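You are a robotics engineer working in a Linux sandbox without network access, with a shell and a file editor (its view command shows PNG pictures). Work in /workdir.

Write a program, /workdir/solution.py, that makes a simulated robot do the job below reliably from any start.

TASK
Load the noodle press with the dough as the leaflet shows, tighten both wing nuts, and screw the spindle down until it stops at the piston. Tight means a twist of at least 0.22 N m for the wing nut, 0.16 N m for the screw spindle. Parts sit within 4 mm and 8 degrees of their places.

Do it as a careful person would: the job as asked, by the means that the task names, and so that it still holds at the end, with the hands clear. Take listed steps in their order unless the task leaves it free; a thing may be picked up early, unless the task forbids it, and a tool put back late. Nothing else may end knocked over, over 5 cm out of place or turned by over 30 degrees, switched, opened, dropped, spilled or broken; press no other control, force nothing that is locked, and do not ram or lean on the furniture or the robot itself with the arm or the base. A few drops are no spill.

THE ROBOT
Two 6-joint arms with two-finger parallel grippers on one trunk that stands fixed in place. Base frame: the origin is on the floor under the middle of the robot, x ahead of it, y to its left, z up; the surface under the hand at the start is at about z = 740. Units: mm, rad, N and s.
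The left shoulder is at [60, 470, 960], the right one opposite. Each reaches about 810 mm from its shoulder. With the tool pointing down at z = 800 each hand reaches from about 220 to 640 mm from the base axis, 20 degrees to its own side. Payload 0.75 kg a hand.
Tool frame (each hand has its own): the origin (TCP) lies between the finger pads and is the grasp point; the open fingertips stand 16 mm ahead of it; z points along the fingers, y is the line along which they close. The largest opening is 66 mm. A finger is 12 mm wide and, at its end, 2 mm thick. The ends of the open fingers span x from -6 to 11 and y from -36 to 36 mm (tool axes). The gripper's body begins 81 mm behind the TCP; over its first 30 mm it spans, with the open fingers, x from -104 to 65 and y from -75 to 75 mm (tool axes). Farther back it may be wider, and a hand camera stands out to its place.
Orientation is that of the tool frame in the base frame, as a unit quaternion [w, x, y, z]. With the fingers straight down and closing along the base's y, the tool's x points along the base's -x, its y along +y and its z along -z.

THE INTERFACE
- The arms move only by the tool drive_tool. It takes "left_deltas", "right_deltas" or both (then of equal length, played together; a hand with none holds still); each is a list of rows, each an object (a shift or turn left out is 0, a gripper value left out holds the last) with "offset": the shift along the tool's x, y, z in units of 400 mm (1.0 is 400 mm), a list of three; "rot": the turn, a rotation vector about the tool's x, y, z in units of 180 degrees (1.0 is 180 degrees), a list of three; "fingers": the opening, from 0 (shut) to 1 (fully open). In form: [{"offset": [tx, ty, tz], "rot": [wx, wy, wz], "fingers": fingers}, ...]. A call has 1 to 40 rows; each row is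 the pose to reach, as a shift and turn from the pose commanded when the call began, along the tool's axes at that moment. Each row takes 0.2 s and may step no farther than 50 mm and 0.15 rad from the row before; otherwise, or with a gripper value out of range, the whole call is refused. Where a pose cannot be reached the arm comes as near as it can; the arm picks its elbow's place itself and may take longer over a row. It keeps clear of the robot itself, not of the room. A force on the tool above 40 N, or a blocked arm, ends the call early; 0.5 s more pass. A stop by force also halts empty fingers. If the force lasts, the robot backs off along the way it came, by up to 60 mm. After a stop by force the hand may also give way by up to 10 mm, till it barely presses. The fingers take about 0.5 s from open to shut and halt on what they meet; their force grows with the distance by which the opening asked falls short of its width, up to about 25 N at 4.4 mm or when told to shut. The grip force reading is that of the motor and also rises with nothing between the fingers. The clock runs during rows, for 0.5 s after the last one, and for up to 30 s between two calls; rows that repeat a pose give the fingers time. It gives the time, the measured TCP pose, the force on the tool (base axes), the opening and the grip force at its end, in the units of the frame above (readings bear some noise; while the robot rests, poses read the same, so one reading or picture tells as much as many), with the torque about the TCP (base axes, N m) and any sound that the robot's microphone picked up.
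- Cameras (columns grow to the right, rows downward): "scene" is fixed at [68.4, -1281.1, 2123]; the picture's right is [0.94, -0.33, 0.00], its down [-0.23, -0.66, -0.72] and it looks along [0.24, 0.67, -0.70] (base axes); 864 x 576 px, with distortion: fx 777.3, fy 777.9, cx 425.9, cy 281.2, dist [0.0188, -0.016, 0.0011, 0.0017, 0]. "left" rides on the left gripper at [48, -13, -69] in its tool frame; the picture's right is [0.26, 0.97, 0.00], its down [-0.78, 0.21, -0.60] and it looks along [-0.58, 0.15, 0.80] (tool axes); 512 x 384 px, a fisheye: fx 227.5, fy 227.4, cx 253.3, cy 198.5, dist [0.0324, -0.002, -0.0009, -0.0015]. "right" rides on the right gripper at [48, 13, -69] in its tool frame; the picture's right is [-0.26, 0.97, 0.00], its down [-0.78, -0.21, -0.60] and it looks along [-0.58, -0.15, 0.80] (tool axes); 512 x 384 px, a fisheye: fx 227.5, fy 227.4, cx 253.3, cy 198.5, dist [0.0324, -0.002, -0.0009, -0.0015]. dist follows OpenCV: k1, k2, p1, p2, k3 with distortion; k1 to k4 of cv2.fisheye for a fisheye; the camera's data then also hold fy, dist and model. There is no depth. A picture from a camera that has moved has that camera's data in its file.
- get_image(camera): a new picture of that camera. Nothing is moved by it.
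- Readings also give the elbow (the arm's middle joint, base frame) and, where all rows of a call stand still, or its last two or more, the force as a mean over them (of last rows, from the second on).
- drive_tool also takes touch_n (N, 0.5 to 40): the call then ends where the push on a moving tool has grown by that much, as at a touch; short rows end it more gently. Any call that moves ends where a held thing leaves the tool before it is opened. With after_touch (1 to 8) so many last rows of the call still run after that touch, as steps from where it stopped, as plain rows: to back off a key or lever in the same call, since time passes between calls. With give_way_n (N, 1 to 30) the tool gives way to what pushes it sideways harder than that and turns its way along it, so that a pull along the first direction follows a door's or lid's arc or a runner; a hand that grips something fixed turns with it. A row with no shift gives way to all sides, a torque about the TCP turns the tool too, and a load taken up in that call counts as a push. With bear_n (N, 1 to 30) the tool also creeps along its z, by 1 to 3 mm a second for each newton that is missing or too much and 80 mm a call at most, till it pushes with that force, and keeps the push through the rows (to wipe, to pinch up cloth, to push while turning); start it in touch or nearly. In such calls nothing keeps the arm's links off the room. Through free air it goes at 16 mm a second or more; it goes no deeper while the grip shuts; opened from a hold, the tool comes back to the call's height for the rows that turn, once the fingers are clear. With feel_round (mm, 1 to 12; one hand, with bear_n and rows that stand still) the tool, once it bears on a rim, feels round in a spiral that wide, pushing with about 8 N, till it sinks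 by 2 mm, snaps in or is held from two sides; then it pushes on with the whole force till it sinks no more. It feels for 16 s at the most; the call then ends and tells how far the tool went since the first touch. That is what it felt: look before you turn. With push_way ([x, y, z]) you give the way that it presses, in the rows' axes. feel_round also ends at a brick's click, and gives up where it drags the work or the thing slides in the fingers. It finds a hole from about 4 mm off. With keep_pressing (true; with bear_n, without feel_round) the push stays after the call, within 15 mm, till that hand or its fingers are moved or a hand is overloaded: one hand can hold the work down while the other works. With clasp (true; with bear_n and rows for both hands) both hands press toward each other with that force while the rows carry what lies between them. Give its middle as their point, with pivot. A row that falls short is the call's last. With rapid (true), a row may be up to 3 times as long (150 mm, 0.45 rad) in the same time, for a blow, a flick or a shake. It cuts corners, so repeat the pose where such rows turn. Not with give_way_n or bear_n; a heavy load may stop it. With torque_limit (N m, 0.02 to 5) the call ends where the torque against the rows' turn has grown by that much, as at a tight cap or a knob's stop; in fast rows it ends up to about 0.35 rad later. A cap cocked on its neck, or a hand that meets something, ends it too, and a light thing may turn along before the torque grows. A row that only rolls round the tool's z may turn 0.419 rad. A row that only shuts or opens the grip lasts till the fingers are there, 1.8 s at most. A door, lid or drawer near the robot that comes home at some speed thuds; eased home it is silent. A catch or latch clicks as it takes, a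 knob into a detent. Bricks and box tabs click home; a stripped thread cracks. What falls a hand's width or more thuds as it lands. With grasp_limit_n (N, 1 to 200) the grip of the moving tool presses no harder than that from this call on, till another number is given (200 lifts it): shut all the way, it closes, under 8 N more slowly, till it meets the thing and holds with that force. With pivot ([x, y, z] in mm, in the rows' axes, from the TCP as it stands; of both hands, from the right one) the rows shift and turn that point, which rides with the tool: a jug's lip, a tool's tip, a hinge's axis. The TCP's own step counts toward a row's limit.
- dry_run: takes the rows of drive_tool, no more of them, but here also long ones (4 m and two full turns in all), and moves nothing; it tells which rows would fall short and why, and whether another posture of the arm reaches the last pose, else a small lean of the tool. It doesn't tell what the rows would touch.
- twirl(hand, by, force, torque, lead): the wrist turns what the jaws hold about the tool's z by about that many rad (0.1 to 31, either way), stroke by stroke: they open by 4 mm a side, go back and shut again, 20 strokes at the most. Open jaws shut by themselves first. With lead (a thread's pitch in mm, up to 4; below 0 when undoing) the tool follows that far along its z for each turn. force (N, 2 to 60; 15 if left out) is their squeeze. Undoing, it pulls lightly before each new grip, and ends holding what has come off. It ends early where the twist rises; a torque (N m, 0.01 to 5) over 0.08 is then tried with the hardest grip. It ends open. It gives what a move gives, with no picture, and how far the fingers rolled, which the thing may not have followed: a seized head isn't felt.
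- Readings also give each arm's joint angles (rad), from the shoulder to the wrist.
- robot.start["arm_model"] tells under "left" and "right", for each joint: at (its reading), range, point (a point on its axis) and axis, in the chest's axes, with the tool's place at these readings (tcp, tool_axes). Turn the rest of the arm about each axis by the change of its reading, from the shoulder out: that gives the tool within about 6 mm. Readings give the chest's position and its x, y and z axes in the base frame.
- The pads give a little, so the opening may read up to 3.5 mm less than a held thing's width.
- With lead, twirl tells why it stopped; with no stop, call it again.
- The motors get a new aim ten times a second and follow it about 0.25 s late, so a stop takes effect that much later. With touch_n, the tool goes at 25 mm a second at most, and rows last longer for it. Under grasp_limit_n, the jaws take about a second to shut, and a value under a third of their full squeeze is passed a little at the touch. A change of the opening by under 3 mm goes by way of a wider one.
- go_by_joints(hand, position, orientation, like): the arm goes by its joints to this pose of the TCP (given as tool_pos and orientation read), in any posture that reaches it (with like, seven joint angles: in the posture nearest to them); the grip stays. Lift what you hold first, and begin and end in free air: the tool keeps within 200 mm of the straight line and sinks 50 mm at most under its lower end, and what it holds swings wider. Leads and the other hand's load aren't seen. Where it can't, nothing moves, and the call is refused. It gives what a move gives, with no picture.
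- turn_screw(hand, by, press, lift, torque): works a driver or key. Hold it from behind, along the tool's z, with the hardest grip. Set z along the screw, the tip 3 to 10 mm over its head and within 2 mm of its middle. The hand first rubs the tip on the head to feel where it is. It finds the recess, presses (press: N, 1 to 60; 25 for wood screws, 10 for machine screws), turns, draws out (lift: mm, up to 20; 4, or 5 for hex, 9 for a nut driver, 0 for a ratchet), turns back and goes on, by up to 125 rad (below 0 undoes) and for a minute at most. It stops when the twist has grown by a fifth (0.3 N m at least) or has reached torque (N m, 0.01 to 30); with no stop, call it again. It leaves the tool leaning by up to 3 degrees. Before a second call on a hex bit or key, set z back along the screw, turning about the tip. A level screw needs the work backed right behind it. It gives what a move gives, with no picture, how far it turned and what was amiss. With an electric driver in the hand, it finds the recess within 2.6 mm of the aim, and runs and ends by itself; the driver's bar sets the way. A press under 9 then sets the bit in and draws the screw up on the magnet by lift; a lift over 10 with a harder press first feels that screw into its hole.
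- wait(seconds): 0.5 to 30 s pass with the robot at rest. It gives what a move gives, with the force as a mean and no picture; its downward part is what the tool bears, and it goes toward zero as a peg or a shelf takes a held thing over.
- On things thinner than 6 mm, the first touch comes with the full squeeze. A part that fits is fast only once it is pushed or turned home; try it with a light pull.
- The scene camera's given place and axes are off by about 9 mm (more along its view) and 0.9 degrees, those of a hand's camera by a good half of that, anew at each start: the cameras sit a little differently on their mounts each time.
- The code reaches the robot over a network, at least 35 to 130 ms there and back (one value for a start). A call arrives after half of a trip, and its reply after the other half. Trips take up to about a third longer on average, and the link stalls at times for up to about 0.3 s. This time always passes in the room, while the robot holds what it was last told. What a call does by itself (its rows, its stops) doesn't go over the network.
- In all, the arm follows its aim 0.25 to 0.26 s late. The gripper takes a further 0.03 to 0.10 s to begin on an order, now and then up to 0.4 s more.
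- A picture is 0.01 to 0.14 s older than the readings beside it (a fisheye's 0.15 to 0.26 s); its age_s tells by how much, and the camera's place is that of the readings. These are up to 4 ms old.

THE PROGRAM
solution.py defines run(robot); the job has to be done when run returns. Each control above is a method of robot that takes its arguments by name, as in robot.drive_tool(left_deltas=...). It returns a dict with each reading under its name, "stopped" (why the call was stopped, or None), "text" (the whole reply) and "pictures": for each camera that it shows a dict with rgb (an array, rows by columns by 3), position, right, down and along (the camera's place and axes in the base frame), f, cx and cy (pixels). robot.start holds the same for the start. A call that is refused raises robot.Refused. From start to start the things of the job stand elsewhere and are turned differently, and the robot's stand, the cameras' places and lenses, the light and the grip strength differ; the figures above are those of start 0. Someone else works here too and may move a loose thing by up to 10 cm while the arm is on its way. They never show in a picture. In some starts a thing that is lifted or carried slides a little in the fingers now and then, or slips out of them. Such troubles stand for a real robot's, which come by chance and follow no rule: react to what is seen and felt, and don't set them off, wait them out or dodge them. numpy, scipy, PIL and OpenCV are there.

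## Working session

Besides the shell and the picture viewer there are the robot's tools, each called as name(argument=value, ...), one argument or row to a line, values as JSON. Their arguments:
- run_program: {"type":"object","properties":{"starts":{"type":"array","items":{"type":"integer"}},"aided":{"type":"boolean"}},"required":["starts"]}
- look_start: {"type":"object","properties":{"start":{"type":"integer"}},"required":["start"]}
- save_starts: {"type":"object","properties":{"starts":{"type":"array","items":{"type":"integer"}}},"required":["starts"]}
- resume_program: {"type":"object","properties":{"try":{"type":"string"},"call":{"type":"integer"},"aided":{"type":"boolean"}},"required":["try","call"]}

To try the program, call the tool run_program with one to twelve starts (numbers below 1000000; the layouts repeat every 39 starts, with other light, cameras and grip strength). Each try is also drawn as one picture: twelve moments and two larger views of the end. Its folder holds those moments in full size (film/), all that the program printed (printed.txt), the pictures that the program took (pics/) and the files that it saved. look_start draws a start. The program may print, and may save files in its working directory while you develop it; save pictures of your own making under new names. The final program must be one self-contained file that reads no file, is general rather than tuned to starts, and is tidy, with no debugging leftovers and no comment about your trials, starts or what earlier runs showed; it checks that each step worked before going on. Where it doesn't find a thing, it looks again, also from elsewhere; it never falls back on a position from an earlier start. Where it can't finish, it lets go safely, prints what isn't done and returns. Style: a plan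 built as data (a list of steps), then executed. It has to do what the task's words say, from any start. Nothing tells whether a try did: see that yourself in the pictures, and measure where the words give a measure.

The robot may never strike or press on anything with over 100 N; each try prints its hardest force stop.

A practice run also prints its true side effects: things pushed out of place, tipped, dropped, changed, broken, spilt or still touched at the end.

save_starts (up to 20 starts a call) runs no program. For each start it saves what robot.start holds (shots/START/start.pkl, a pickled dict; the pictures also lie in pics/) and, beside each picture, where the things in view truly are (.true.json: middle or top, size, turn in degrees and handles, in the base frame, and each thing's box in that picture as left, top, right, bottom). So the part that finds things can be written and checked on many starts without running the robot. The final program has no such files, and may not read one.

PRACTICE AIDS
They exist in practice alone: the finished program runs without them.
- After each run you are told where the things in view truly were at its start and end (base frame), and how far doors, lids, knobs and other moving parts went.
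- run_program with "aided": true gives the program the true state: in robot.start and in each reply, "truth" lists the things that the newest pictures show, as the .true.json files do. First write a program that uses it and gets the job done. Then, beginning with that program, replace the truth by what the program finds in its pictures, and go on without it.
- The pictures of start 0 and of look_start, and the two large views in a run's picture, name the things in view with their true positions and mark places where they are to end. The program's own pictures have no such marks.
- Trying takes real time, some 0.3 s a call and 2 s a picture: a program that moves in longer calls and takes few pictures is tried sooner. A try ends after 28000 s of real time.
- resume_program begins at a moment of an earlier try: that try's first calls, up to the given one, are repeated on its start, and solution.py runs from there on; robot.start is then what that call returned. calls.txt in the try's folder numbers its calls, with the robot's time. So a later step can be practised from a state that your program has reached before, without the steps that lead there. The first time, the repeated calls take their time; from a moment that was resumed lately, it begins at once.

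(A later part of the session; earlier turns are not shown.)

```bash
cd /workdir && cat world.py parts.py
```

```text
from geo import *
from kin import *
from est import *
from parts import *
from find import *
from arm import *


# ---------------------------------------------------------------- what is known to be where

SURE, SURE_OF_DOUGH = 0.4, 0.28

# How far a held part may have moved in the fingers: hardly at all, a little, or much.
FIRM = (0.4, 0.25, 0.4, 0.003, 0.004, 0.004)
HOLD_DOUBTS = np.array([FIRM, (0.5, 0.25, 3, 0.008, 0.03, 0.04), (2.5, 0.4, 3, 0.03, 0.06, 0.05)])
DISC_DOUBTS = np.array([FIRM, (0.3, 0.25, 2, 0.06, 0.06, 0.004), (1.2, 0.4, 3, 0.08, 0.1, 0.004)])


class World:
    """The things found so far: those on the table, those that ride on the stand, and the one in a hand."""

    def __init__(self, estimate):
        self.estimate, self.slots, self.riders, self.last_seen, self.edge = estimate, {}, {}, {}, GRID_X[0]
        self.fallen, self.hand, self.held, self.grip, self.hold, self.first_hold = set(), None, None, None, None, None

    def at(self, name):
        if name in self.riders:
            return self.at('stand') @ self.riders[name]
        if name not in self.slots:
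            raise Misplaced('the %s is missing' % name)
        return self.estimate.pose(self.slots[name])

    def things(self):
        return {name: self.at(name) for name in (*self.slots, *(self.riders if 'stand' in self.slots else ()))}

    def forget(self, name):
        self.slots.pop(name, None)
        self.riders.pop(name, None)
        self.fallen.discard(name)

    def lose(self, name, why='is not where it was'):
        """Note that a thing has to be looked for anew; till it is found, the hands still keep clear of where it was."""
        self.last_seen.update(self.things())
        self.forget(name)
        raise Misplaced('the %s %s' % (name, why))

    def obstacles(self):
        return {name: pose for name, pose in {**self.last_seen, **self.things()}.items() if name != self.held}

    def expect_at(self, name, pose, shift, spin):
        """Take a thing to rest within about shift and spin of this pose, whatever was seen of it before."""
        lift, tilt = (min(shift / 2, 1.0), min(spin, 0.04)) if name in self.fallen else (0.3, 0.002)
        spin = 0.001 if name in ROUND and name not in self.fallen else spin
        doubt = np.array([shift, shift, lift, tilt, tilt, spin])
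        self.slots[name] = self.estimate.add(pose, doubt, self.slots.get(name))

    def scene(self, view, *skip):
        """The fingers and the known things, in a view's camera frame."""
        back, mount = inverse(self.estimate.camera(view)), inverse(self.estimate.mount(view.hand))
        scene = [(SHAPES[kind_of(name)], back @ pose) for name, pose in self.things().items() if name not in skip]
        if self.hand == view.hand and self.held not in skip:
            scene.append((SHAPES[kind_of(self.held)], mount @ self.hold))
        return scene + [(fingers_shape(view.width), mount)]

    def model(self, view, name):
        """The solids by which a thing is known, and the rest of the scene; the fastened bar counts with the stand."""
        if name == 'stand' and {'bar', 'nut 1', 'nut 2'} <= self.riders.keys():
            bar = [Placed(solid, self.riders['bar']) for solid in SHAPES['bar']]
            return SHAPES[name] + bar, self.scene(view, name, 'bar')
        return (IN_SHADE if name in self.fallen else SHAPES)[kind_of(name)], self.scene(view, name)

    def sight(self, view, name, least=SURE):
        """Look for a thing on the table near where it is expected, take in what is seen, and give how well it fits."""
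        (pose, spread), (solids, others) = self.estimate.expect(view, self.slots[name]), self.model(view, name)
        seen, share, information = hunt(view.picture, solids, pose, spread, others)
        if share > least:
            self.estimate.note(view, self.slots[name], seen, information)
        return share

    def find_on(self, view, name, carrier, pose, pivot, doubts):
        """A thing's pose on its carrier, or None, and whether it has moved: a wider doubt has to fit clearly better.

        The carrier's pose is in the camera's frame; the doubts are along the thing's own axes, and about the pivot.
        """
        guess, scene = carrier @ pose, self.scene(view, name)
        spread = block_diag(guess[:3, :3], guess[:3, :3])
        spread[:3, 3:] = np.cross(guess[:3, :3].T, guess[:3, 3] - carry(carrier, pivot)).T
        best, least, moved = None, SURE_OF_DOUGH if name == 'dough' else SURE, False
        for count, doubt in enumerate(doubts):
            seen, share, _ = hunt(view.picture, IN_SHADE[kind_of(name)], guess, spread * doubt, scene)
            if share > least:
                best, moved = inverse(carrier) @ seen, count > 0
            least = max(least + 0.03 * (best is not None), share + 0.065 + 0.03 * count)
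            if least > 0.87:
                break
        return best, moved

    def take_hold(self, hand, name, grip, hold):
        self.forget(name)
        self.hand, self.held, self.grip, self.hold, self.first_hold = hand, name, grip, hold, hold

    def sight_held(self, view):
        tool, doubts = inverse(self.estimate.mount(view.hand)), DISC_DOUBTS if self.held == 'disc' else HOLD_DOUBTS
        doubts = doubts[:, [1, 0, 2, 4, 3, 5]] if self.grip.crosswise else doubts
        hold, moved = self.find_on(view, self.held, tool, self.first_hold, (4, 0, 8), doubts)
        if hold is not None:
            self.hold, self.first_hold = hold, hold if moved else self.first_hold
        return hold is not None

    def sight_rider(self, view, name, spin):
        doubts = [(0.25, 0.25, 0.5, 0.004, 0.004, spin), (0.7, 0.7, 1.5, 0.025, 0.025, 2 * spin),
                  (2, 2, 4, 0.06, 0.06, 4 * spin)]
        stand, pose = inverse(self.estimate.camera(view)) @ self.at('stand'), self.riders[name]
        pose, _ = self.find_on(view, name, stand, pose, pose[:3, 3], doubts)
        if pose is None or (name in ROUND and not self.in_its_colour(view, name, stand @ pose)):
            return False
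        self.riders[name] = pose
        return True

    def in_its_colour(self, view, name, pose):
        """Whether a view has the colour of a round part, brass or dough, at this pose in the camera's frame."""
        picture = view.picture
        pixels = picture.pixels(carry(pose, SKINS[name] * [0.7, 0.7, 1]))
        own, others = (cast(scene, np.zeros(3), picture.rays(pixels))[0]
                       for scene in ([(SHAPES[name], pose)], self.scene(view, name)))
        colours = picture.sample(pixels[picture.inside(pixels) & (own < others)])
        return len(colours) > 10 and (np.median(colours @ YELLOW / (colours @ GREY + 8)) < 0.47) == (name == 'dough')

    def shown(self, view, name):
        """How many points of a thing's outline a view should show."""
        solids, others = self.model(view, name)
        return len(Edges(view.picture, solids, inverse(self.estimate.camera(view)) @ self.at(name), others).points)

    def best_views(self, views, name):
        """The views in the order of how much of a thing's outline they should show, and how large."""
        return sorted(views, key=lambda view: -self.shown(view, name) / np.linalg.norm(
            gap(self.estimate.camera(view), self.at(name))[:3]))

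    def sights(self, views, *skip):
        """What the views show beside the known things; before those to skip, other stuffs than their own count too."""
        sights = []
        for view in views:
            camera, clear = self.estimate.camera(view), unhidden(view.picture, self.scene(view, *skip))
            like = likeness(view.picture, camera, clear)
            like[WOOD] *= unhidden(view.picture, self.scene(view))
            sights.append((view.picture, camera, clear, like))
        return sights

    def free_cells(self, kind):
        """The cells of the grid where a thing of this kind may be: on the table, near enough, and not in another."""
        near = np.min([np.linalg.norm(GRID - shoulder(hand) * [1, 1, 0], axis=-1) for hand in SIDE], axis=0)
        far = 950 if kind == 'leaflet' else 790
        free = (GRID[..., 0] > self.edge + 8) & (np.abs(GRID[..., 1]) < 660) & (near < far)
        for name, pose in self.things().items():
            if kind_of(name) in ('barrel', 'dough', 'piston', 'nut'):
                free &= np.linalg.norm(GRID[..., :2] - pose[:2, 3], axis=-1) > 36
        return free

    def guesses(self, name, views):
        """Poses that the views suggest for a thing, the likeliest first, with a score and how unusual a rest it is.

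        A part that is lost may also lie on the table, or lean on other things near its last place.
        """
        kind, last = kind_of(name), self.last_seen.get(name)
        layer, free = layers_in(self.sights(views, *['block'] * (kind in ('disc', 'spindle')))), self.free_cells(kind)

        def doubtfulness(guess):
            return (0 if last is None else np.linalg.norm(gap(guess[0], last)[:2]) / 2000) - guess[1]

        def likeliest(rests, cells, lifts, count):
            return sorted((guess for rest, period in rests
                           for guess in likely_poses(layer, kind, rest, period, cells, count, lifts)), key=doubtfulness)

        yield from ((pose, score, 0) for pose, score in likeliest(RESTS[kind], free, [0], 16)[:16])
        if last is not None and name == 'stand':
            yield last, 0.3, 0
        if last is None or kind not in FALLEN:
            return
        for pose, score in likeliest(FALLEN[kind], free, [0], 4)[:16]:
            yield self.refined(name, pose, (6, 6, 0.3, 0.01, 0.01, 0.15), views), score, 1
        layer = layers_in(self.sights(views, 'block', 'saucer', *['stand'] * (kind not in ('nut', 'spindle'))))
        top = 200 if np.linalg.norm(gap(self.obstacles()['stand'], last)[:2]) < 110 else 40
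        near = np.linalg.norm(GRID[..., :2] - last[:2, 3], axis=-1) < 110
        for pose, score in likeliest(any_rests(kind), near, np.arange(0, top, LAYER), 3)[:24]:
            yield self.refined(name, pose, (6, 6, 6, 0.1, 0.1, 0.1), views), score, 2

    def refined(self, name, pose, doubt, views):
        self.expect_at(name, pose, 3, 0.08)
        shots = [(view.picture, self.estimate.camera(view), IN_SHADE[kind_of(name)], self.scene(view, name))
                 for view in self.best_views(views, name)[:4]]
        for _ in range(2):
            pose, _ = fit_all(shots, pose, np.array(doubt), pose)
        return pose

    def find(self, name, views, checks=None):
        """Search for a thing in some views and prove it in the checks; gives whether it was found."""
        checks, lost = checks or views, name in self.last_seen

        def suppose(pose, unusual):
            self.fallen |= {name} if unusual else set()
            self.expect_at(name, pose, *((0.7, 0.015) if unusual else (10 if name == 'leaflet' else 3, 0.08)))
            return self.best_views(checks, name)[:5 if lost else 3]

        self.forget(name)
        best, found = SURE + 0.15, None
        for pose, score, unusual in self.guesses(name, views):
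            share = np.mean([self.sight(view, name, 1) * min(self.shown(view, name) / 50, 1)
                             for view in suppose(pose, unusual)])
            merit = share + (0.15 - 0.04 * unusual + 0.1 * score if lost else 0.5 * score)
            self.forget(name)
            if merit > best and share > SURE * lost:
                best, found = merit, (pose, unusual)
            if share > (0.85 if lost else 0.7):
                break
        for view in suppose(*found)[:3] if found else ():
            self.sight(view, name)
        return bool(found)
from geo import *
from kin import *


# ---------------------------------------------------------------- shapes, each with its origin under its middle

STUD_SPACING, LEDGE, RING_TOP, SHOULDER, STUD_TOP = 58.0, 83.0, 97.1, 181.0, 208.0


def stand_shape():
    solids = [Tube(IRON, (0, 0, LEDGE), (0, 0, RING_TOP), 39.56, 27.77, rims=(1,), count=(60, 3)),
              Tube(IRON, (0, 0, 77.7), (0, 0, LEDGE), 39.56, 21.5, count=(60, 2))]
    for k in (-1, 1):
        y = k * STUD_SPACING
        solids += [Tube(POST, (0, y, 94.6), (0, y, SHOULDER), 6.95, rims=(1,), count=(16, 16)),
                   Tube(STEEL, (0, y, SHOULDER), (0, y, STUD_TOP), 3.6, rims=(1,), count=(12, 8)),
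                   box(IRON, (-10.5, k * 36, 82.2), (10.5, k * 67.3, 94.6), (4, 6, 2))]
    for k in range(3):
        out = turn(Z * k * 2 * math.pi / 3) @ X
        knee = out * 59.9 + Z * 74.7
        solids += [Ball(IRON, out * 96.7 + Z * 6.8, 14.5), Ball(IRON, knee, 7.1, 0),
                   Tube(IRON, out * 36 + Z * 84.3, knee, 7.1, rims=(), count=(8, 5)),
                   Tube(IRON, knee, out * 96.7 + Z * 13.9, 7.1, rims=(), count=(8, 18))]
    return solids


def dough_shape(stuff):
    return [Tube(stuff, (0, 0, 0), (0, 0, 41), 22.1, count=(50, 12))]


def bar_shape():
    solids = [Tube(BRASS, (0, 0, 0), (0, 0, 20), 12.35, 7.1, rims=(1,), count=(32, 2))]
    for k in (-1, 1):
        solids += [Tube(BRASS, (k * STUD_SPACING, 0, 0), (k * STUD_SPACING, 0, 14), 12.86, 4.84, count=(32, 2)),
                   box(BRASS, (k * 7.2, -12.86, 0), (k * 52, 12.86, 14), (14, 0, 0))]
    return solids


def nut_shape(top):
    solids = [Tube(top, (0, 0, 11.7), (0, 0, 11.9), 7.85, 4.35, rims=(1,), count=(28, 0)),
              Tube(STEEL, (0, 0, 1), (0, 0, 11.7), 7.85, 4.35, rims=(), count=(8, 0)),
              Tube(STEEL, (0, 0, 0), (0, 0, 1), 9.9, 4.35, rims=(0,), count=(28, 0))]
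    outline = ((8, 0), (20.15, 16.4), (16.15, 23.7), (12.25, 23.7), (11.35, 22), (7.6, 13.2))
    lines = [(face + k, face + k + 1, count) for face in (0, 6) for k, count in enumerate((4, 2, 0, 0, 5))]
    for k in (-1, 1):
        solids += [Hull(STEEL, [(k * x, y, z) for y in (-1.8, 1.8) for x, z in outline], lines),
                   box(top, (k * 12.25, -1.8, 23.7), (k * 16.15, 1.8, 24), (2, 2, 0))]
    return solids


def spindle_shape():
    return [Tube(STEEL, (0, 0, 0), (0, 0, 68), 6.0, rims=(0,), count=(16, 16)),
            Tube(STEEL, (0, 0, 68), (0, 0, 89.6), 9.2, rims=(1,), count=(30, 5)),
            *(Tube(WOOD, (k * 9, 0, 81), (k * 50, 0, 81), 6.4, rims=(1,), count=(16, 20)) for k in (-1, 1))]


def fingers_shape(width):
    solids = []
    for k in (-1, 1):
        corners = [(-0.9, -0.14, 15.3), (9.05, -0.14, 15.3), (-0.9, 1.36, 15.3), (9.05, 1.36, 15.3),
                   (-23.1, 6, -45), (21.55, 6, -45), (-23.1, 22, -45), (21.55, 27.4, -45)]
        inner, lines = width / 2, [(0, 1, 8), (0, 4, 30), (3, 7, 30), (1, 3, 1)]
        solids += [Hull(FINGER, [(x, k * (inner + y), z) for x, y, z in corners], lines),
                   Tube(FINGER, *((17.6, k * (inner + y), -50.3) for y in (7.1, 25.4)), 10.25, count=(40, 10)),
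                   box(FINGER, (-22, k * (inner + 8), -85), (22, k * (inner + 24), -52))]
    return solids


SHAPES = {
    'stand': stand_shape(),
    'disc': [Tube(BRASS, (0, 0, 0), (0, 0, 4), 26.5, count=(60, 2))],
    'barrel': [Tube(BRASS, (0, 0, 0), (0, 0, 69.8), 26.8, 24.95, count=(60, 16))],
    'dough': dough_shape(DOUGH),
    'piston': [Tube(BRASS, (0, 0, 0), (0, 0, 7), 24.1, count=(60, 2)),
               Tube(BRASS, (0, 0, 7), (0, 0, 42.9), 8.9, rims=(1,), count=(24, 10))],
    'bar': bar_shape(),
    'nut': nut_shape(SHINE),
    'spindle': spindle_shape(),
    'block': [box(WOOD, (-60.3, -35.3, 0), (60.3, 35.3, 22), (20, 12, 3))],
    'saucer': [Tube(SHINE, (0, 0, 0), (0, 0, 10), 51.5, rims=(1,), count=(60, 0))],
    'leaflet': [Hull(DOUGH, [(x, y, z) for y in (-210, 210) for x, z in ((-96.5, 0), (75, 265), (-94, 0))],
                     [(0, 3, 60), (0, 1, 30), (3, 4, 30)])],
}
IN_SHADE = {**SHAPES, 'nut': nut_shape(STEEL), 'dough': dough_shape(SHADED_DOUGH)}
MARKS = {**SHAPES, 'nut': nut_shape(SHINE)[:2] + nut_shape(SHINE)[3:],
         'leaflet': [box(SHINE, (-96.5, -210, 0), (-60, 210, 4)),
                     *(box(DOUGH, (-96.5, k * 180, 0), (-70, k * 210, 4)) for k in (-1, 1))]}


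def kind_of(name):
    return name.split()[0]


def skin(solids, pitch=5.0):
    """Points all over the surface of some solids."""
    points = []
    for solid in solids:
        if isinstance(solid, Tube):
            u, v = across(solid.axis)
            count = max(8, int(2 * math.pi * solid.radius / pitch))
            angles = np.linspace(0, 2 * math.pi, count, endpoint=False)[:, None]
            ring = solid.radius * (np.cos(angles) * u + np.sin(angles) * v)
            points += [ring + centre for centre in np.linspace(solid.a, solid.b, int(solid.length / pitch) + 2)]
        elif isinstance(solid, Ball):
            ways = unit(lattice(*[(shift_of(way), 1, 4) for way in (X, Y, Z)])[:, :3])
            points.append(solid.centre + solid.radius * ways)
        else:
            points += [np.linspace(a, b, int(np.linalg.norm(a - b) / pitch) + 2)
                       for a, b in itertools.combinations(solid.corners, 2)]
    points = np.vstack(points)
    return points[np.unique(np.round(points / (0.4 * pitch)), axis=0, return_index=True)[1]]


SKINS = {kind: skin(solids) for kind, solids in SHAPES.items()}
STANDING = frame(Z * TABLE)
RESTS = {
    'stand': [(upright(0, 0, TABLE, k * 2 * math.pi / 3 - 1), 2 * math.pi / 3) for k in range(3)],
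    'leaflet': [(upright(0, 0, TABLE, -0.6), 1.2)],
    'block': [(STANDING, math.pi)],
    'saucer': [(STANDING, 0)],
    'disc': [(frame(Z * (TABLE + 40)), 0)],
    'barrel': [(STANDING, 0)],
    'dough': [(STANDING, 0)],
    'piston': [(STANDING, 0)],
    'bar': [(STANDING, math.pi)],
    'nut': [(STANDING, math.pi)],
    'spindle': [(STANDING, math.pi)],
}
ROUND = ('disc', 'barrel', 'dough', 'piston', 'saucer')


def toppled(kind, tilt, roll=0):
    """How a part rests on the table when it is rolled about its axis and leans by that many degrees."""
    pose = frame(axes=turn(X * math.radians(tilt)) @ about_z(math.radians(roll)))
    points = carry(pose, SKINS[kind])
    return frame(np.r_[-points[:, :2].mean(axis=0), TABLE - points[:, 2].min()]) @ pose


FALLEN = {
    'disc': [(STANDING, 0)],
    'barrel': [(toppled('barrel', 90), math.pi)],
    'dough': [(upright(0, 0, 0, k * math.pi / 8) @ toppled('dough', 90), 0) for k in range(8)],
    'piston': [(toppled('piston', 112), 2 * math.pi)],
    'bar': [(toppled('bar', 90), 2 * math.pi)],
    'nut': [(upright(0, 0, 0, k * math.pi / 6) @ toppled('nut', 90), 0) for k in range(12)],
    'spindle': [(toppled('spindle', 87), 2 * math.pi), (frame(Z * (TABLE + 24)), math.pi)],
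}


def any_rests(kind):
    """A choice of all the ways in which a part may lean on other things."""
    tilts = range(0, 91 if kind in ('disc', 'barrel', 'dough') else 121, 15 if kind == 'disc' else 22)
    return [(toppled(kind, tilt, roll), 2 * math.pi) for tilt in tilts
            for roll in range(0, 180 if tilt and kind not in ROUND else 1, 45)]
```

```bash
cd /workdir && cat arm.py find.py && cat debug.py drop.py
```

```text
from geo import *
from kin import *
from est import *


# ---------------------------------------------------------------- driving the arms

OPEN, JOINT_END = 66.0, 2.93


class Trouble(Exception):
    """A step has gone wrong in a way that another try may mend."""


class Slipped(Trouble):
    """The held thing has left the fingers."""


class Misplaced(Trouble):
    """A thing is not where it should be."""


def lifted(pose, height):
    return nudge(pose, shift_of(Z * height))


def between(start, end, count):
    step = gap(end, start)
    return [nudge(start, step * (k + 1) / count) for k in range(count)]


def rows_needed(start, end, shift=45.0, spin=0.14):
    step = gap(end, start)
    return math.ceil(max(np.linalg.norm(step[:3]) / shift, np.linalg.norm(step[3:]) / spin, 1e-6))


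class Arm:
    """One arm's last order, and how its soft joints sag under its weight and stick, in mrad."""

    SAG = np.array([0, 10.0, 11.1, 31.7, 14.0, -13.0])
    FRICTION, FRICTION_BY_LOAD = np.array([4.6, 2.9, 3.4, 0.7, 1.0, 5.2]), np.array([0, 4.8, 3.7, 12.3, 6.6, 28.0])

    def __init__(self, hand, reply):
        self.hand, self.trim, self.adrift = hand, np.zeros(6), True
        self.command = read_pose(reply, hand)
        self.aim, self.way = joints_for(hand, self.command), np.zeros(6)

    def order(self, joints):
        """The pose to command so that the joints, coming from the last aim, end at these readings."""
        joints = np.clip(self.aim + wrap(joints - self.aim), -JOINT_END, JOINT_END)
        self.way, self.aim = np.clip(self.way + (joints - self.aim) / 0.003, -1, 1), joints
        tool, points, axes = chain(self.hand, joints)
        load = np.sum(np.cross(Z, carry(tool, (-15, 0, -105)) - points) * axes, axis=1) / 300
        load[1] += 0.8 * np.cross(Z, points[2] - points[1]) @ axes[1] / 300
        lag = (self.FRICTION + self.FRICTION_BY_LOAD * np.abs(load)) * self.way - self.SAG * load
        return chain(self.hand, joints + self.trim + lag / 1000)[0]

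    def halt(self, before, after):
        """Guess the command that a stop leaves: the arm stays as far from it as it was before the call."""
        self.aim, self.adrift = joints_for(self.hand, after), True
        lead = joints_for(self.hand, self.command) - joints_for(self.hand, before)
        self.command = chain(self.hand, self.aim + lead)[0]


class Body:
    """The robot, moved and read in true poses."""

    def __init__(self, robot, estimate):
        self.robot, self.estimate, self.reply = robot, estimate, robot.start
        self.arms = {hand: Arm(hand, robot.start) for hand in SIDE}
        self.first_views = {hand: self.view_of(hand, robot.start) for hand in SIDE}

    def tool(self, hand):
        return self.estimate.tool(hand, read_joints(self.reply, hand), read_pose(self.reply, hand))

    def aimed(self, hand):
        return chain(hand, self.arms[hand].aim + self.estimate.offsets(hand))[0]

    def width(self, hand):
        return self.reply[hand + '_grip_width']

    def force(self, hand):
        return np.linalg.norm(self.reply[hand + '_force'])

    def view_of(self, hand, reply):
        picture = Picture(reply['pictures'][hand])
        return View(hand, picture, read_joints(self.reply, hand), read_pose(self.reply, hand), self.width(hand))

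    def look(self, hand):
        return self.view_of(hand, self.robot.get_image(camera=hand))

    def imagine(self, hand, pose):
        """A view as it would be from a true pose, but for the picture's colours."""
        joints = joints_for(hand, pose) - self.estimate.offsets(hand)
        return View(hand, self.first_views[hand].picture, joints, chain(hand, joints)[0], self.width(hand))

    def anchor(self, hand):
        """Give the arm an absolute order for where it stands, since rows only ever tell it changes."""
        arm = self.arms[hand]
        command = arm.order(joints_for(hand, read_pose(self.reply, hand)))
        self.reply = self.robot.go_by_joints(
            hand=hand, position=command[:3, 3].tolist(), like=self.reply[hand + '_joint angles'],
            orientation=np.roll(Rotation.from_matrix(command[:3, :3]).as_quat(), 1).tolist())
        arm.command, arm.adrift = command, False

    def drive(self, commands, opening=None, **options):
        """Send each hand's list of commanded poses as rows; gives whether a limit on the torque ended them."""
        for first in range(0, max(map(len, commands.values())), 40):
            for hand, poses in commands.items():
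                steps = [inverse(self.arms[hand].command) @ pose for pose in poses[first:first + 40]]
                options[hand + '_deltas'] = [
                    {'offset': np.round(step[:3, 3] / 400, 9).tolist(),
                     'rot': np.round(turn_of(step) / math.pi, 9).tolist(),
                     **({} if opening is None else {'fingers': min(opening / OPEN, 1.0)})} for step in steps]
            before, self.reply = self.reply, self.robot.drive_tool(**options)
            stopped = self.reply['stopped']
            for hand, poses in commands.items():
                arm, last = self.arms[hand], poses[first:first + 40][-1]
                if hand + ' hand out of reach' in self.reply['text']:
                    arm.adrift = True
                    if np.linalg.norm(gap(read_pose(self.reply, hand), last)[:3]) > 30:
                        stopped = stopped or 'the %s hand falls short' % hand
                if stopped:
                    arm.halt(read_pose(before, hand), read_pose(self.reply, hand))
                else:
                    arm.command = last
            if stopped and 'torque grew' in stopped:
                return True
            if stopped:
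                raise (Slipped if 'left the tool' in stopped else Trouble)(stopped)
        return False

    def follow(self, paths, opening=None, **options):
        """Take each hand through its list of true poses, a row for each."""
        commands = {hand: [self.arms[hand].command] for hand in paths}
        for poses in zip(*paths.values()):
            orders = {hand: self.arms[hand].order(joints_for(hand, pose) - self.estimate.offsets(hand))
                      for hand, pose in zip(paths, poses)}
            count = max(rows_needed(commands[hand][-1], order) for hand, order in orders.items())
            for hand, order in orders.items():
                commands[hand] += between(commands[hand][-1], order, count)
        self.drive({hand: poses[1:] for hand, poses in commands.items()}, opening, **options)

    def line(self, hand, end, pace=15.0, opening=None):
        start = self.aimed(hand)
        self.follow({hand: between(start, end, rows_needed(start, end, pace, 0.1)) + [end]}, opening)

    def alight(self, hand, end, hop=10.0):
        """Come down to a pose from a little above, which takes up the joints' play alike each time; gives the miss."""
        start, top = self.aimed(hand), lifted(end, hop)
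        down = between(top, end, max(4, math.ceil(hop / 4)))
        self.follow({hand: between(start, top, rows_needed(start, top, 12.0, 0.1)) + [top] + down + [end]})
        return gap(self.tool(hand), end)

    def learn(self, hand, share=0.5):
        """Allow for a share of what the arm, at rest in free air, falls short of its aim."""
        arm = self.arms[hand]
        short = np.clip(arm.aim - joints_for(hand, read_pose(self.reply, hand)), -0.015, 0.015)
        arm.trim = np.clip(arm.trim + share * short, -0.014, 0.014)

    def settle(self, hand, end, sideways, upward, hop=10.0):
        """Alight until the miss is within these bounds, which widen with each try, or the hand rests on something."""
        for count in range(6):
            miss, slack = self.alight(hand, end, hop if count == 0 else 10.0), 1 + 0.15 * count
            near = math.hypot(*miss[:2]) < sideways * slack and abs(miss[2]) < upward * slack
            if near or self.reply[hand + '_force'][2] > 11:
                break
            self.learn(hand)
        return miss

    def grip(self, hands, opening, force=200):
        self.drive({hand: [self.arms[hand].command] * 2 for hand in hands}, opening, grasp_limit_n=force)

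    def roll(self, hand, angle, pace=0.4, **options):
        """Turn the last joint alone, clockwise as seen along the fingers."""
        arm, count = self.arms[hand], int(abs(angle) / pace) + 1
        arm.aim = arm.aim - SIDE[hand] * angle * np.eye(6)[5]
        poses = [arm.command @ upright(0, 0, 0, angle * (k + 1) / count) for k in range(count)]
        return self.drive({hand: poses}, **options)
from geo import *
from kin import *
from est import *
from parts import *


# ---------------------------------------------------------------- finding things

CELL, LAYER = 4.0, 10.0
GRID_X, GRID_Y, GRID_Z = np.arange(160, 980, CELL), np.arange(-680, 680, CELL), TABLE + np.arange(5, 100, LAYER)
GRID = np.stack(np.meshgrid(GRID_X, GRID_Y, [0.0], indexing='ij'), axis=-1)[:, :, 0]


def fit_all(shots, pose, doubt, anchor):
    """Refine a pose to several shots at once, and give how well it fits; each is (picture, camera, solids, others)."""
    prior = np.diag(doubt ** -2)

    def fitted(picture, camera, solids, others, doubt, reach, anchor):
        back, axes = inverse(camera), block_diag(camera[:3, :3], camera[:3, :3])
        seen, share, information = fit(picture, solids, back @ pose, axes.T * doubt, others, (reach,), back @ anchor)
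        return camera @ seen, share, axes @ information @ axes.T

    for reach in (8, 6, 4, 3, 2, 2):
        fits = [fitted(*shot, doubt, reach, anchor) for shot in shots]
        pull = sum((information + prior) @ gap(seen, anchor) for seen, _, information in fits)
        pose = nudge(anchor, np.linalg.solve(prior + sum(information for _, _, information in fits), pull))
    return pose, np.mean([fitted(*shot, doubt / 100, 2, pose)[1] for shot in shots])


def find_mount(views, told):
    """Where the tool truly is in its camera's frame, from the fingers at several openings; and how well that fits."""
    grid, guesses = lattice((shift_of(X), 18, 25), (shift_of(Y), 18, 25), (shift_of(Z), 2.5, 3)), []
    shots = [(view.picture, frame(), fingers_shape(view.width), ()) for view in views]
    for picture, _, solids, _ in shots:
        found = [search(picture, solids, nudge(told, shift_of(Z * depth)), grid) for depth in np.linspace(-28, 28, 9)]
        guesses += [pose for pose, _ in sorted(found, key=lambda entry: -entry[1])[:3]]
    return max((fit_all(shots, pose, np.repeat([5, 0.005], 3), told) for pose in guesses), key=lambda entry: entry[1])


def unhidden(picture, scene):
    """Which pixels show neither a thing of the scene nor the lens's rim."""
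    pixels = np.stack(np.meshgrid(np.arange(1.5, picture.width, 4), np.arange(1.5, picture.height, 4)), axis=-1)
    depth, _ = cast(scene, np.zeros(3), picture.rays(pixels.reshape(-1, 2)))
    clear = np.isinf(depth).reshape(pixels.shape[:2]) & picture.inside(pixels, 0)
    return cv2.resize(cv2.erode(clear.astype(np.uint8), np.ones((3, 3))), (picture.width, picture.height),
                      interpolation=cv2.INTER_NEAREST) > 0


def shown_at(picture, camera, clear, height):
    """The cells of the grid that a picture shows at that height, and the rows and columns of their pixels."""
    cells = np.nonzero(np.linalg.norm(GRID[..., :2] - camera[:2, 3], axis=-1) < 480)
    pixels = picture.pixels(carry(inverse(camera), GRID[cells] + Z * height))
    cols, rows = np.rint(np.clip(pixels, 0, [picture.width - 1, picture.height - 1])).astype(int).T
    shown = picture.inside(pixels) & clear[rows, cols]
    return (cells[0][shown], cells[1][shown]), (rows[shown], cols[shown])


def likeness(picture, camera, clear):
    """For each stuff, how much each pixel looks like it rather than like the table."""
    cells, pixels = shown_at(picture, camera, clear, TABLE)
    shade = np.log(picture.colour + 8)
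    middle = shade[pixels][(np.abs(GRID[cells][:, :2] - [480, 0]) < [170, 480]).all(axis=1)]
    ratio = shade - np.median(middle if len(middle) > 50 else shade[clear], axis=0)
    plain = (clear & (np.abs(ratio @ GREY) < 0.4) & (np.abs(ratio @ YELLOW) < 0.12)).astype(np.float32)
    ratio -= cv2.blur(ratio * plain[..., None], (71, 71)) / (cv2.blur(plain, (71, 71))[..., None] + 0.03)
    speck = np.abs((shade - np.log(cv2.medianBlur(picture.rgb, 25) + 8.0)) @ GREY)
    dark, white, yellow, red, speck = (np.clip(value, 0, 1) for value in (
        ratio @ GREY / -0.45, ratio @ GREY / 0.3, (ratio @ YELLOW - 0.1) / 0.35,
        (ratio[..., 0] - ratio[..., 1] - 0.25) / 0.15, speck / 0.25))
    steel = speck * (1 - yellow)
    return {IRON: dark * (1 - yellow), POST: steel, STEEL: steel, SHINE: np.maximum(steel, white * (1 - yellow)),
            BRASS: np.maximum(yellow * (1 - red), 0.5 * white), DOUGH: white * (1 - yellow), WOOD: red}


def layers_in(sights):
    """A function that gives how much all pictures together show a stuff over the grid at a height.

    sights holds (picture, camera, unhidden pixels, likeness).
    """
    @functools.lru_cache(None)
    def layer(height, stuff):
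        total, count = np.zeros(GRID.shape[:2], np.float32), np.full(GRID.shape[:2], 0.5, np.float32)
        for picture, camera, clear, like in sights:
            cells, pixels = shown_at(picture, camera, clear, height)
            total[cells] += like[stuff][pixels]
            count[cells] += 1
        return total / count

    return layer


def likely_poses(layer, kind, rest, period, allowed, most, lifts=(0,)):
    """The likeliest poses, with their scores, of a thing that rests so and looks the same when turned by period.

    Each level slice of the thing is matched against the layer at its height.
    """
    slices = {}
    for solid in MARKS[kind]:
        points = carry(rest, skin([solid], 3.0))
        for height in GRID_Z:
            cut = points[np.abs(points[:, 2] - height) <= LAYER / 2]
            if len(cut) > 5:
                slices.setdefault((height, solid.stuff), []).append(cut)
    reach = max(np.linalg.norm(cut[:, :2], axis=1).max() for cuts in slices.values() for cut in cuts)
    half, yaws = int(reach / CELL) + 8, np.arange(0, period + 1e-6, min(15 / reach, 0.5))
    window = tuple(slice(max(cells.min() - half, 0), cells.max() + half) for cells in np.nonzero(allowed))
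    scores = np.zeros((len(yaws), len(lifts)) + allowed[window].shape, np.float32)
    for ((height, stuff), cuts), (k, yaw) in itertools.product(slices.items(), enumerate(yaws)):
        shape = np.zeros((2 * half + 1, 2 * half + 1), np.float32)
        for cut in cuts:
            corners = np.rint(cut @ about_z(yaw).T / CELL)[:, [1, 0]].astype(np.int32) + half
            cv2.fillConvexPoly(shape, cv2.convexHull(np.ascontiguousarray(corners)), 1)
        margin = cv2.dilate(shape, np.ones((9, 9))) - cv2.dilate(shape, np.ones((3, 3)))
        kernel = (shape / shape.sum() - margin / margin.sum()) / len(slices)
        scores[k] += [cv2.filter2D(layer(height + lift, stuff)[window], -1, kernel) for lift in lifts]
    best, found, apart = np.where(allowed[window], scores.max(axis=(0, 1)), -1), [], max(5, half // 5)
    for _ in range(most):
        i, j = np.unravel_index(best.argmax(), best.shape)
        k, lift = np.unravel_index(scores[..., i, j].argmax(), scores.shape[:2])
        found.append((upright(*GRID[window][i, j, :2], lifts[lift], yaws[k]) @ rest, best[i, j]))
        best[max(i - apart, 0):i + apart + 1, max(j - apart, 0):j + apart + 1] = -1
    return found


def table_edge(sights, behind):
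    """The x of the table's front edge: the last strong, long, straight edge that lies before the given x."""
    steps = []
    for picture, camera, clear, _ in sights:
        cells, pixels = shown_at(picture, camera, clear, TABLE)
        laid = np.full(GRID.shape, np.nan)
        laid[cells] = np.log(picture.colour[pixels] + 8)
        steps.append(np.minimum(np.linalg.norm(laid[2:] - laid[:-2], axis=-1), 0.25)[:, np.abs(GRID_Y) < 450])
    steps = np.hstack(steps)
    profile = np.nansum(steps, axis=1) / (np.isfinite(steps).sum(axis=1) + 20)
    profile = (profile - np.roll(profile, -4))[GRID_X[1:-1] < behind]
    return GRID_X[1:-1][np.flatnonzero(profile >= 0.75 * profile.max())[-1]]


# ---------------------------------------------------------------- practice only
import pickle, time, os, traceback, json
np.set_printoptions(precision=1, suppress=True, linewidth=220)
DEG=np.array([1,1,1,57.3,57.3,57.3]); R=math.radians
NAMES={'noodle disc':'disc','press barrel':'barrel','rice dough roll':'dough','piston':'piston','bridge bar':'bar','wing nut':'nut','screw spindle':'spindle','parts block':'block','press stand':'stand'}
LOG=open('trace.txt','w')
def say(*a):
    print(f'#{SPY.n} t{SPY.t:.0f}',*a,file=LOG,flush=True)
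def small(r):
    o={k:v for k,v in r.items() if k!='text'}
    if o.get('pictures'): o['pictures']={c:{**p,'rgb':cv2.imencode('.jpg',np.asarray(p['rgb']),[cv2.IMWRITE_JPEG_QUALITY,96,cv2.IMWRITE_JPEG_SAMPLING_FACTOR,cv2.IMWRITE_JPEG_SAMPLING_FACTOR_444])[1]} for c,p in o['pictures'].items()}
    return o
class Spy:
    def __init__(s,robot): s.r=robot; s.start=robot.start; s.Refused=robot.Refused; s.log=[('start',{},small(robot.start))]; s.n=0; s.t=0; s.truth=robot.start.get('truth'); s.pics=0
    def __getattr__(s,name):
        def call(**kw):
            r=getattr(s.r,name)(**kw); s.n+=1; s.log.append((name,kw,small(r))); s.t=r.get('time',s.t)
            if name=='get_image': s.truth=r.get('truth'); s.pics+=1
            if r.get('stopped') and 'torque grew' not in r['stopped']: say('STOPPED',r['stopped'])
            for l in r['text'].split('\n'):
                if 'sound' in l or 'heard' in l or 'short' in l: say('TEXT',l[:200])
            return r
        return call
    def save(s): pickle.dump(s.log,open('log.pkl','wb'))
def true_of(name,near):
    c=[t for t in SPY.truth or [] if NAMES.get(t['name'])==kind_of(name)]
    if not c: return ''
    t=min(c,key=lambda t:np.linalg.norm(np.array(t['centre'][:2])-near[:2])); st=[t for t in SPY.truth if t['name']=='press stand']
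    o=f"TRUE {t['centre'][:2]} z{t['foot_top_z'][0]-740} yaw{t['yaw']} tilt{t['tilt']}"
    return o
def wrap_(cls,name,after):
    f=getattr(cls,name) if cls else globals()[name]
    def g(*a,**k):
        r=f(*a,**k); after(r,*a,**k); return r
    setattr(cls,name,g) if cls else globals().__setitem__(name,g)
_sight=World.sight
def sight_(s,v,name,least=SURE):
    a=s.at(name); r=_sight(s,v,name,least)
    SHARES.clear()
    if least<1: say(f'  sight {name} p{SPY.pics} {r:.2f}',s.at(name)[:2,3],f'{yaw_of(s.at(name))*57.3:.1f} d',gap(s.at(name),a)[:2],true_of(name,a[:3,3]) if name!='stand' else '')
    return r
World.sight=sight_
wrap_(None,'hunt',lambda r,*a: SHARES.append(round(r[1],2)))
SHARES=[]
def found_(r,s,v,name,c,pose,pv,d):
    P=r[0]; w=s.estimate.camera(v)@c@(pose if P is None else P)
    say(f'  {"held" if name==s.held else "rider"} {name} p{SPY.pics}',*SHARES,*(['NONE'] if P is None else ['MOVED'*r[1]+' d',gap(P,pose)*DEG,'' if name==s.held else P[:3,3]]),f'tilt {tilt_of(w)*57.3:.1f}',true_of(name,w[:3,3])); SHARES.clear()
wrap_(World,'find_on',found_)
wrap_(None,'find_mount',lambda r,*a: say(' mount',inverse(r[0])[:3,3],round(r[1],2)))
wrap_(World,'find',lambda r,s,name,*a: say(' find',name,r))
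wrap_(Body,'alight',lambda r,s,h,e,hop=10: say(f'  alight hop{hop:.0f}',r*DEG,'F',s.reply[h+'_force']))
wrap_(Body,'grip',lambda r,s,hs,o,f=200: o==0 and say('  grip',[(s.width(h),s.reply[h+'_finger_force']) for h in hs],'F',[s.reply[h+'_force'] for h in hs]))
wrap_(Body,'roll',lambda r,s,h,a,**k: a>0 and say(f'  roll {a:.2f} stop {r} T',s.reply[h+'_wrist_torque'],'F',s.reply[h+'_force'],'miss',gap(s.tool(h),s.aimed(h))[:3],'w',s.width(h)))
wrap_(None,'plan_work_spot',lambda r,*a: say(' spot',r[0] and [(c[:2,3],round(yaw_of(c)*57.3)) for c in r[0]],r[1]))
_rec=Job.recover
def rec_(s,t):
    say('RECOVER',t); print(f'  #{SPY.n}')
    if not isinstance(t,Trouble): print(''.join(traceback.format_exception(type(t),t,t.__traceback__))[-700:])
    _rec(s,t)
Job.recover=rec_
_pc=plan_carry
def plan_carry(things,name,least=-16.0,**k):
    p=_pc(things,name,least,**k)
    if least<0 and p.hand and 'stand' in things and np.allclose(things['stand'],JOB.world.at('stand')): z=p.grasp[:3,2]; say(f' plan {name} {p.hand} merit {p.merit:.1f} lean {math.degrees(math.atan2(z[0],-z[2])):.0f} side {z[1]*57.3:.0f} yaw {p.yaw*57.3:.0f}')
    return p
class Pk(pickle.Pickler):
    def persistent_id(s,o):
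        if o is SPY: return 'SPY'
        if o is JOB.body.reply: return 'SPY'
        return o.__name__ if isinstance(o,type) and globals().get(o.__name__) is o and o.__module__==Pk.__module__ else None
class Un(pickle.Unpickler):
    def persistent_load(s,n): return globals()[n]
def run(robot):
    global SPY,JOB
    SPY=Spy(robot); first=0; cfg=json.load(open('/workdir/cfg.json')); c0=time.process_time()
    if robot.start['time']>0 and cfg.get('fresh'):
        f=cfg['fresh']; first=f['step']; r=dict(SPY.wait(seconds=0.5)); r['pictures']={h:SPY.get_image(camera=h)['pictures'][h] for h in SIDE}; SPY.start=r
        JOB=job=Job(SPY); w=job.world; w.last_seen['stand']=upright(*f['stand'][:2],TABLE,R(f['stand'][2])); job.clear(); job.find_cameras(); V=job.overview()
        w.expect_at('stand',w.last_seen['stand'],1,0.01)
        for n in f['riders']: w.riders[n]=job.on_seat(n,THREADS['nut'].end if 'nut' in n else SEATS[n].rest,w.at('stand')@upright(0,0,0,math.pi/2))
        for v in w.best_views(V,'stand')[:9]*2: w.sight(v,'stand')
        job.home=job.estimate.add(upright(*f['home'],TABLE,0),np.ones(6)*1e-3)
        w.edge=f['home'][0]-234
        for n in f['riders']: w.riders[n]=job.on_seat(n,THREADS['nut'].end if 'nut' in n else SEATS[n].rest,w.at('stand')@upright(0,0,0,math.pi/2))
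        for n in TO_FIND:
            if n not in f['riders'] and n not in f['lost']: w.find(n,V)
        for n,p in f['lost'].items(): w.last_seen[n]=upright(*p,TABLE,0)
    elif robot.start['time']>0:
        job,first,SPY.n,SPY.pics=Un(open(f"/workdir/runs/{cfg['resume']}.pkl",'rb')).load(); job.body.reply=robot.start; SPY.t=robot.start['time']
        if cfg.get('lose'):
            name,h=cfg['lose']; job.body.arms={x:Arm(x,robot.start) for x in SIDE}; job.resting=set()
            job.world.forget(name); job.world.last_seen[name]=upright(*job.body.tool(h)[:2,3],TABLE,0)
    else: job=Job(SPY)
    JOB=job; marks=[]
    try:
        for k,(words,*step) in list(enumerate(PLAN))[first:cfg.get('last',99)+1]:
            say('STEP',k,words); Pk(open(f'ck{k}.pkl','wb')).dump((job,k,SPY.n,SPY.pics)); marks.append(f'{k}@{SPY.n}')
            if not job.attempt(words,*step): print('FAILED',words); say('FAILED'); job.attempt('give up',Job.give_up); break
        else: Pk(open(f'ck{k+1}.pkl','wb')).dump((job,k+1,SPY.n,SPY.pics))
    except Exception: print(traceback.format_exc()[-900:])
    print(' '.join(marks),f'end@{SPY.n} t{SPY.t:.0f} cpu{time.process_time()-c0:.0f} pics{SPY.pics}'); SPY.save()


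# ---------------------------------------------------------------- practice only: let parts fall on their way
import random
_route=Job.route; DROPPED=set()
def route_(s,hand,end):
    w,b=s.world,s.body; cfg=json.load(open('/workdir/cfg.json'))
    if w.hand==hand and w.held in cfg.get('drop',[]) and w.held not in DROPPED:
        DROPPED.add(w.held); rnd=random.Random(int(b.reply['left_tool_pos'][0]*10)+len(DROPPED))
        if b.arms[hand].adrift: b.anchor(hand)
        rows=plan_route(s.room(),hand,b.aimed(hand),end,b.width(hand),carry(w.hold,SKINS[kind_of(w.held)]))
        k=max(1,int(len(rows)*rnd.uniform(*cfg.get('frac',[0.05,0.9])))); width=b.width(hand)
        b.follow({hand:rows[:k]}); b.follow({hand:rows[k:k+2] or rows[-1:]},min(width+14,66))
        say('DROP',w.held,k,len(rows),(b.tool(hand)@w.hold)[:3,3]); print('drop',w.held,k,len(rows),(b.tool(hand)@w.hold)[:3,3])
        b.grip([hand],0); raise Slipped('dropped on purpose')
    return _route(s,hand,end)
Job.route=route_
```

```bash
cd /workdir; ls runs | tail -12; cat tmp/n1.py; cat tmp/sheet.py
```

```text
050_start226
050_start227
050_start228
050_start229
050_start230
050_start231
050_start232
050_start233
050_start234
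050_start235
051_start228
052_start228
import sys; sys.path.insert(0,'/workdir'); sys.path.insert(0,'/workdir/tmp')
from p import *
T=layout(33); R_=['disc','barrel','dough','piston','bar']
for st in (upright(423,-115,740,math.radians(26)),upright(452,-125,740,math.radians(14))):
  T['stand']=st
  for n in R_: T[n]=seat_pose(T,n,SEATS[n].rest,math.pi/2)
  T['nut 2']=upright(416,-305,740,math.radians(-116))
  o=[]
  for yaw in range(0,360,15):
    T['nut 1']=upright(326,-202,0,math.radians(yaw))@toppled('nut',90)
    o.append(f"{yaw}:{desc(plan_carry(T,'nut 1',to_seat=False))}|{desc(plan_carry({'nut 1':T['nut 1']},'nut 1',to_seat=False))}")
  print(' '.join(o))
import sys,glob,os,cv2,numpy as np
run,a,b=sys.argv[1],int(sys.argv[2]),int(sys.argv[3]); cols=int(sys.argv[4]) if len(sys.argv)>4 else 4
calls=[l.split() for l in open(f'/workdir/runs/{run}/calls.txt')]
looks=[(int(c[0]),c[1]) for c in calls if c[-1]=='get_image']
pics=[p for p in sorted(glob.glob(f'/workdir/runs/{run}/pics/*.png')) if not os.path.basename(p).startswith('000')]
T=[]
for (n,t),p in zip(looks,pics):
    if a<=n<=b:
        im=cv2.resize(cv2.imread(p),(400,300),interpolation=cv2.INTER_AREA); cv2.putText(im,f'#{n} {t}s {os.path.basename(p)[4]}',(4,18),0,0.6,(0,255,255),2); T.append(im)
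while len(T)%cols: T.append(T[0]*0)
cv2.imwrite('/workdir/tmp/m.png',np.vstack([np.hstack(T[i:i+cols]) for i in range(0,len(T),cols)])); print(len(T),len(looks),len(pics))
```

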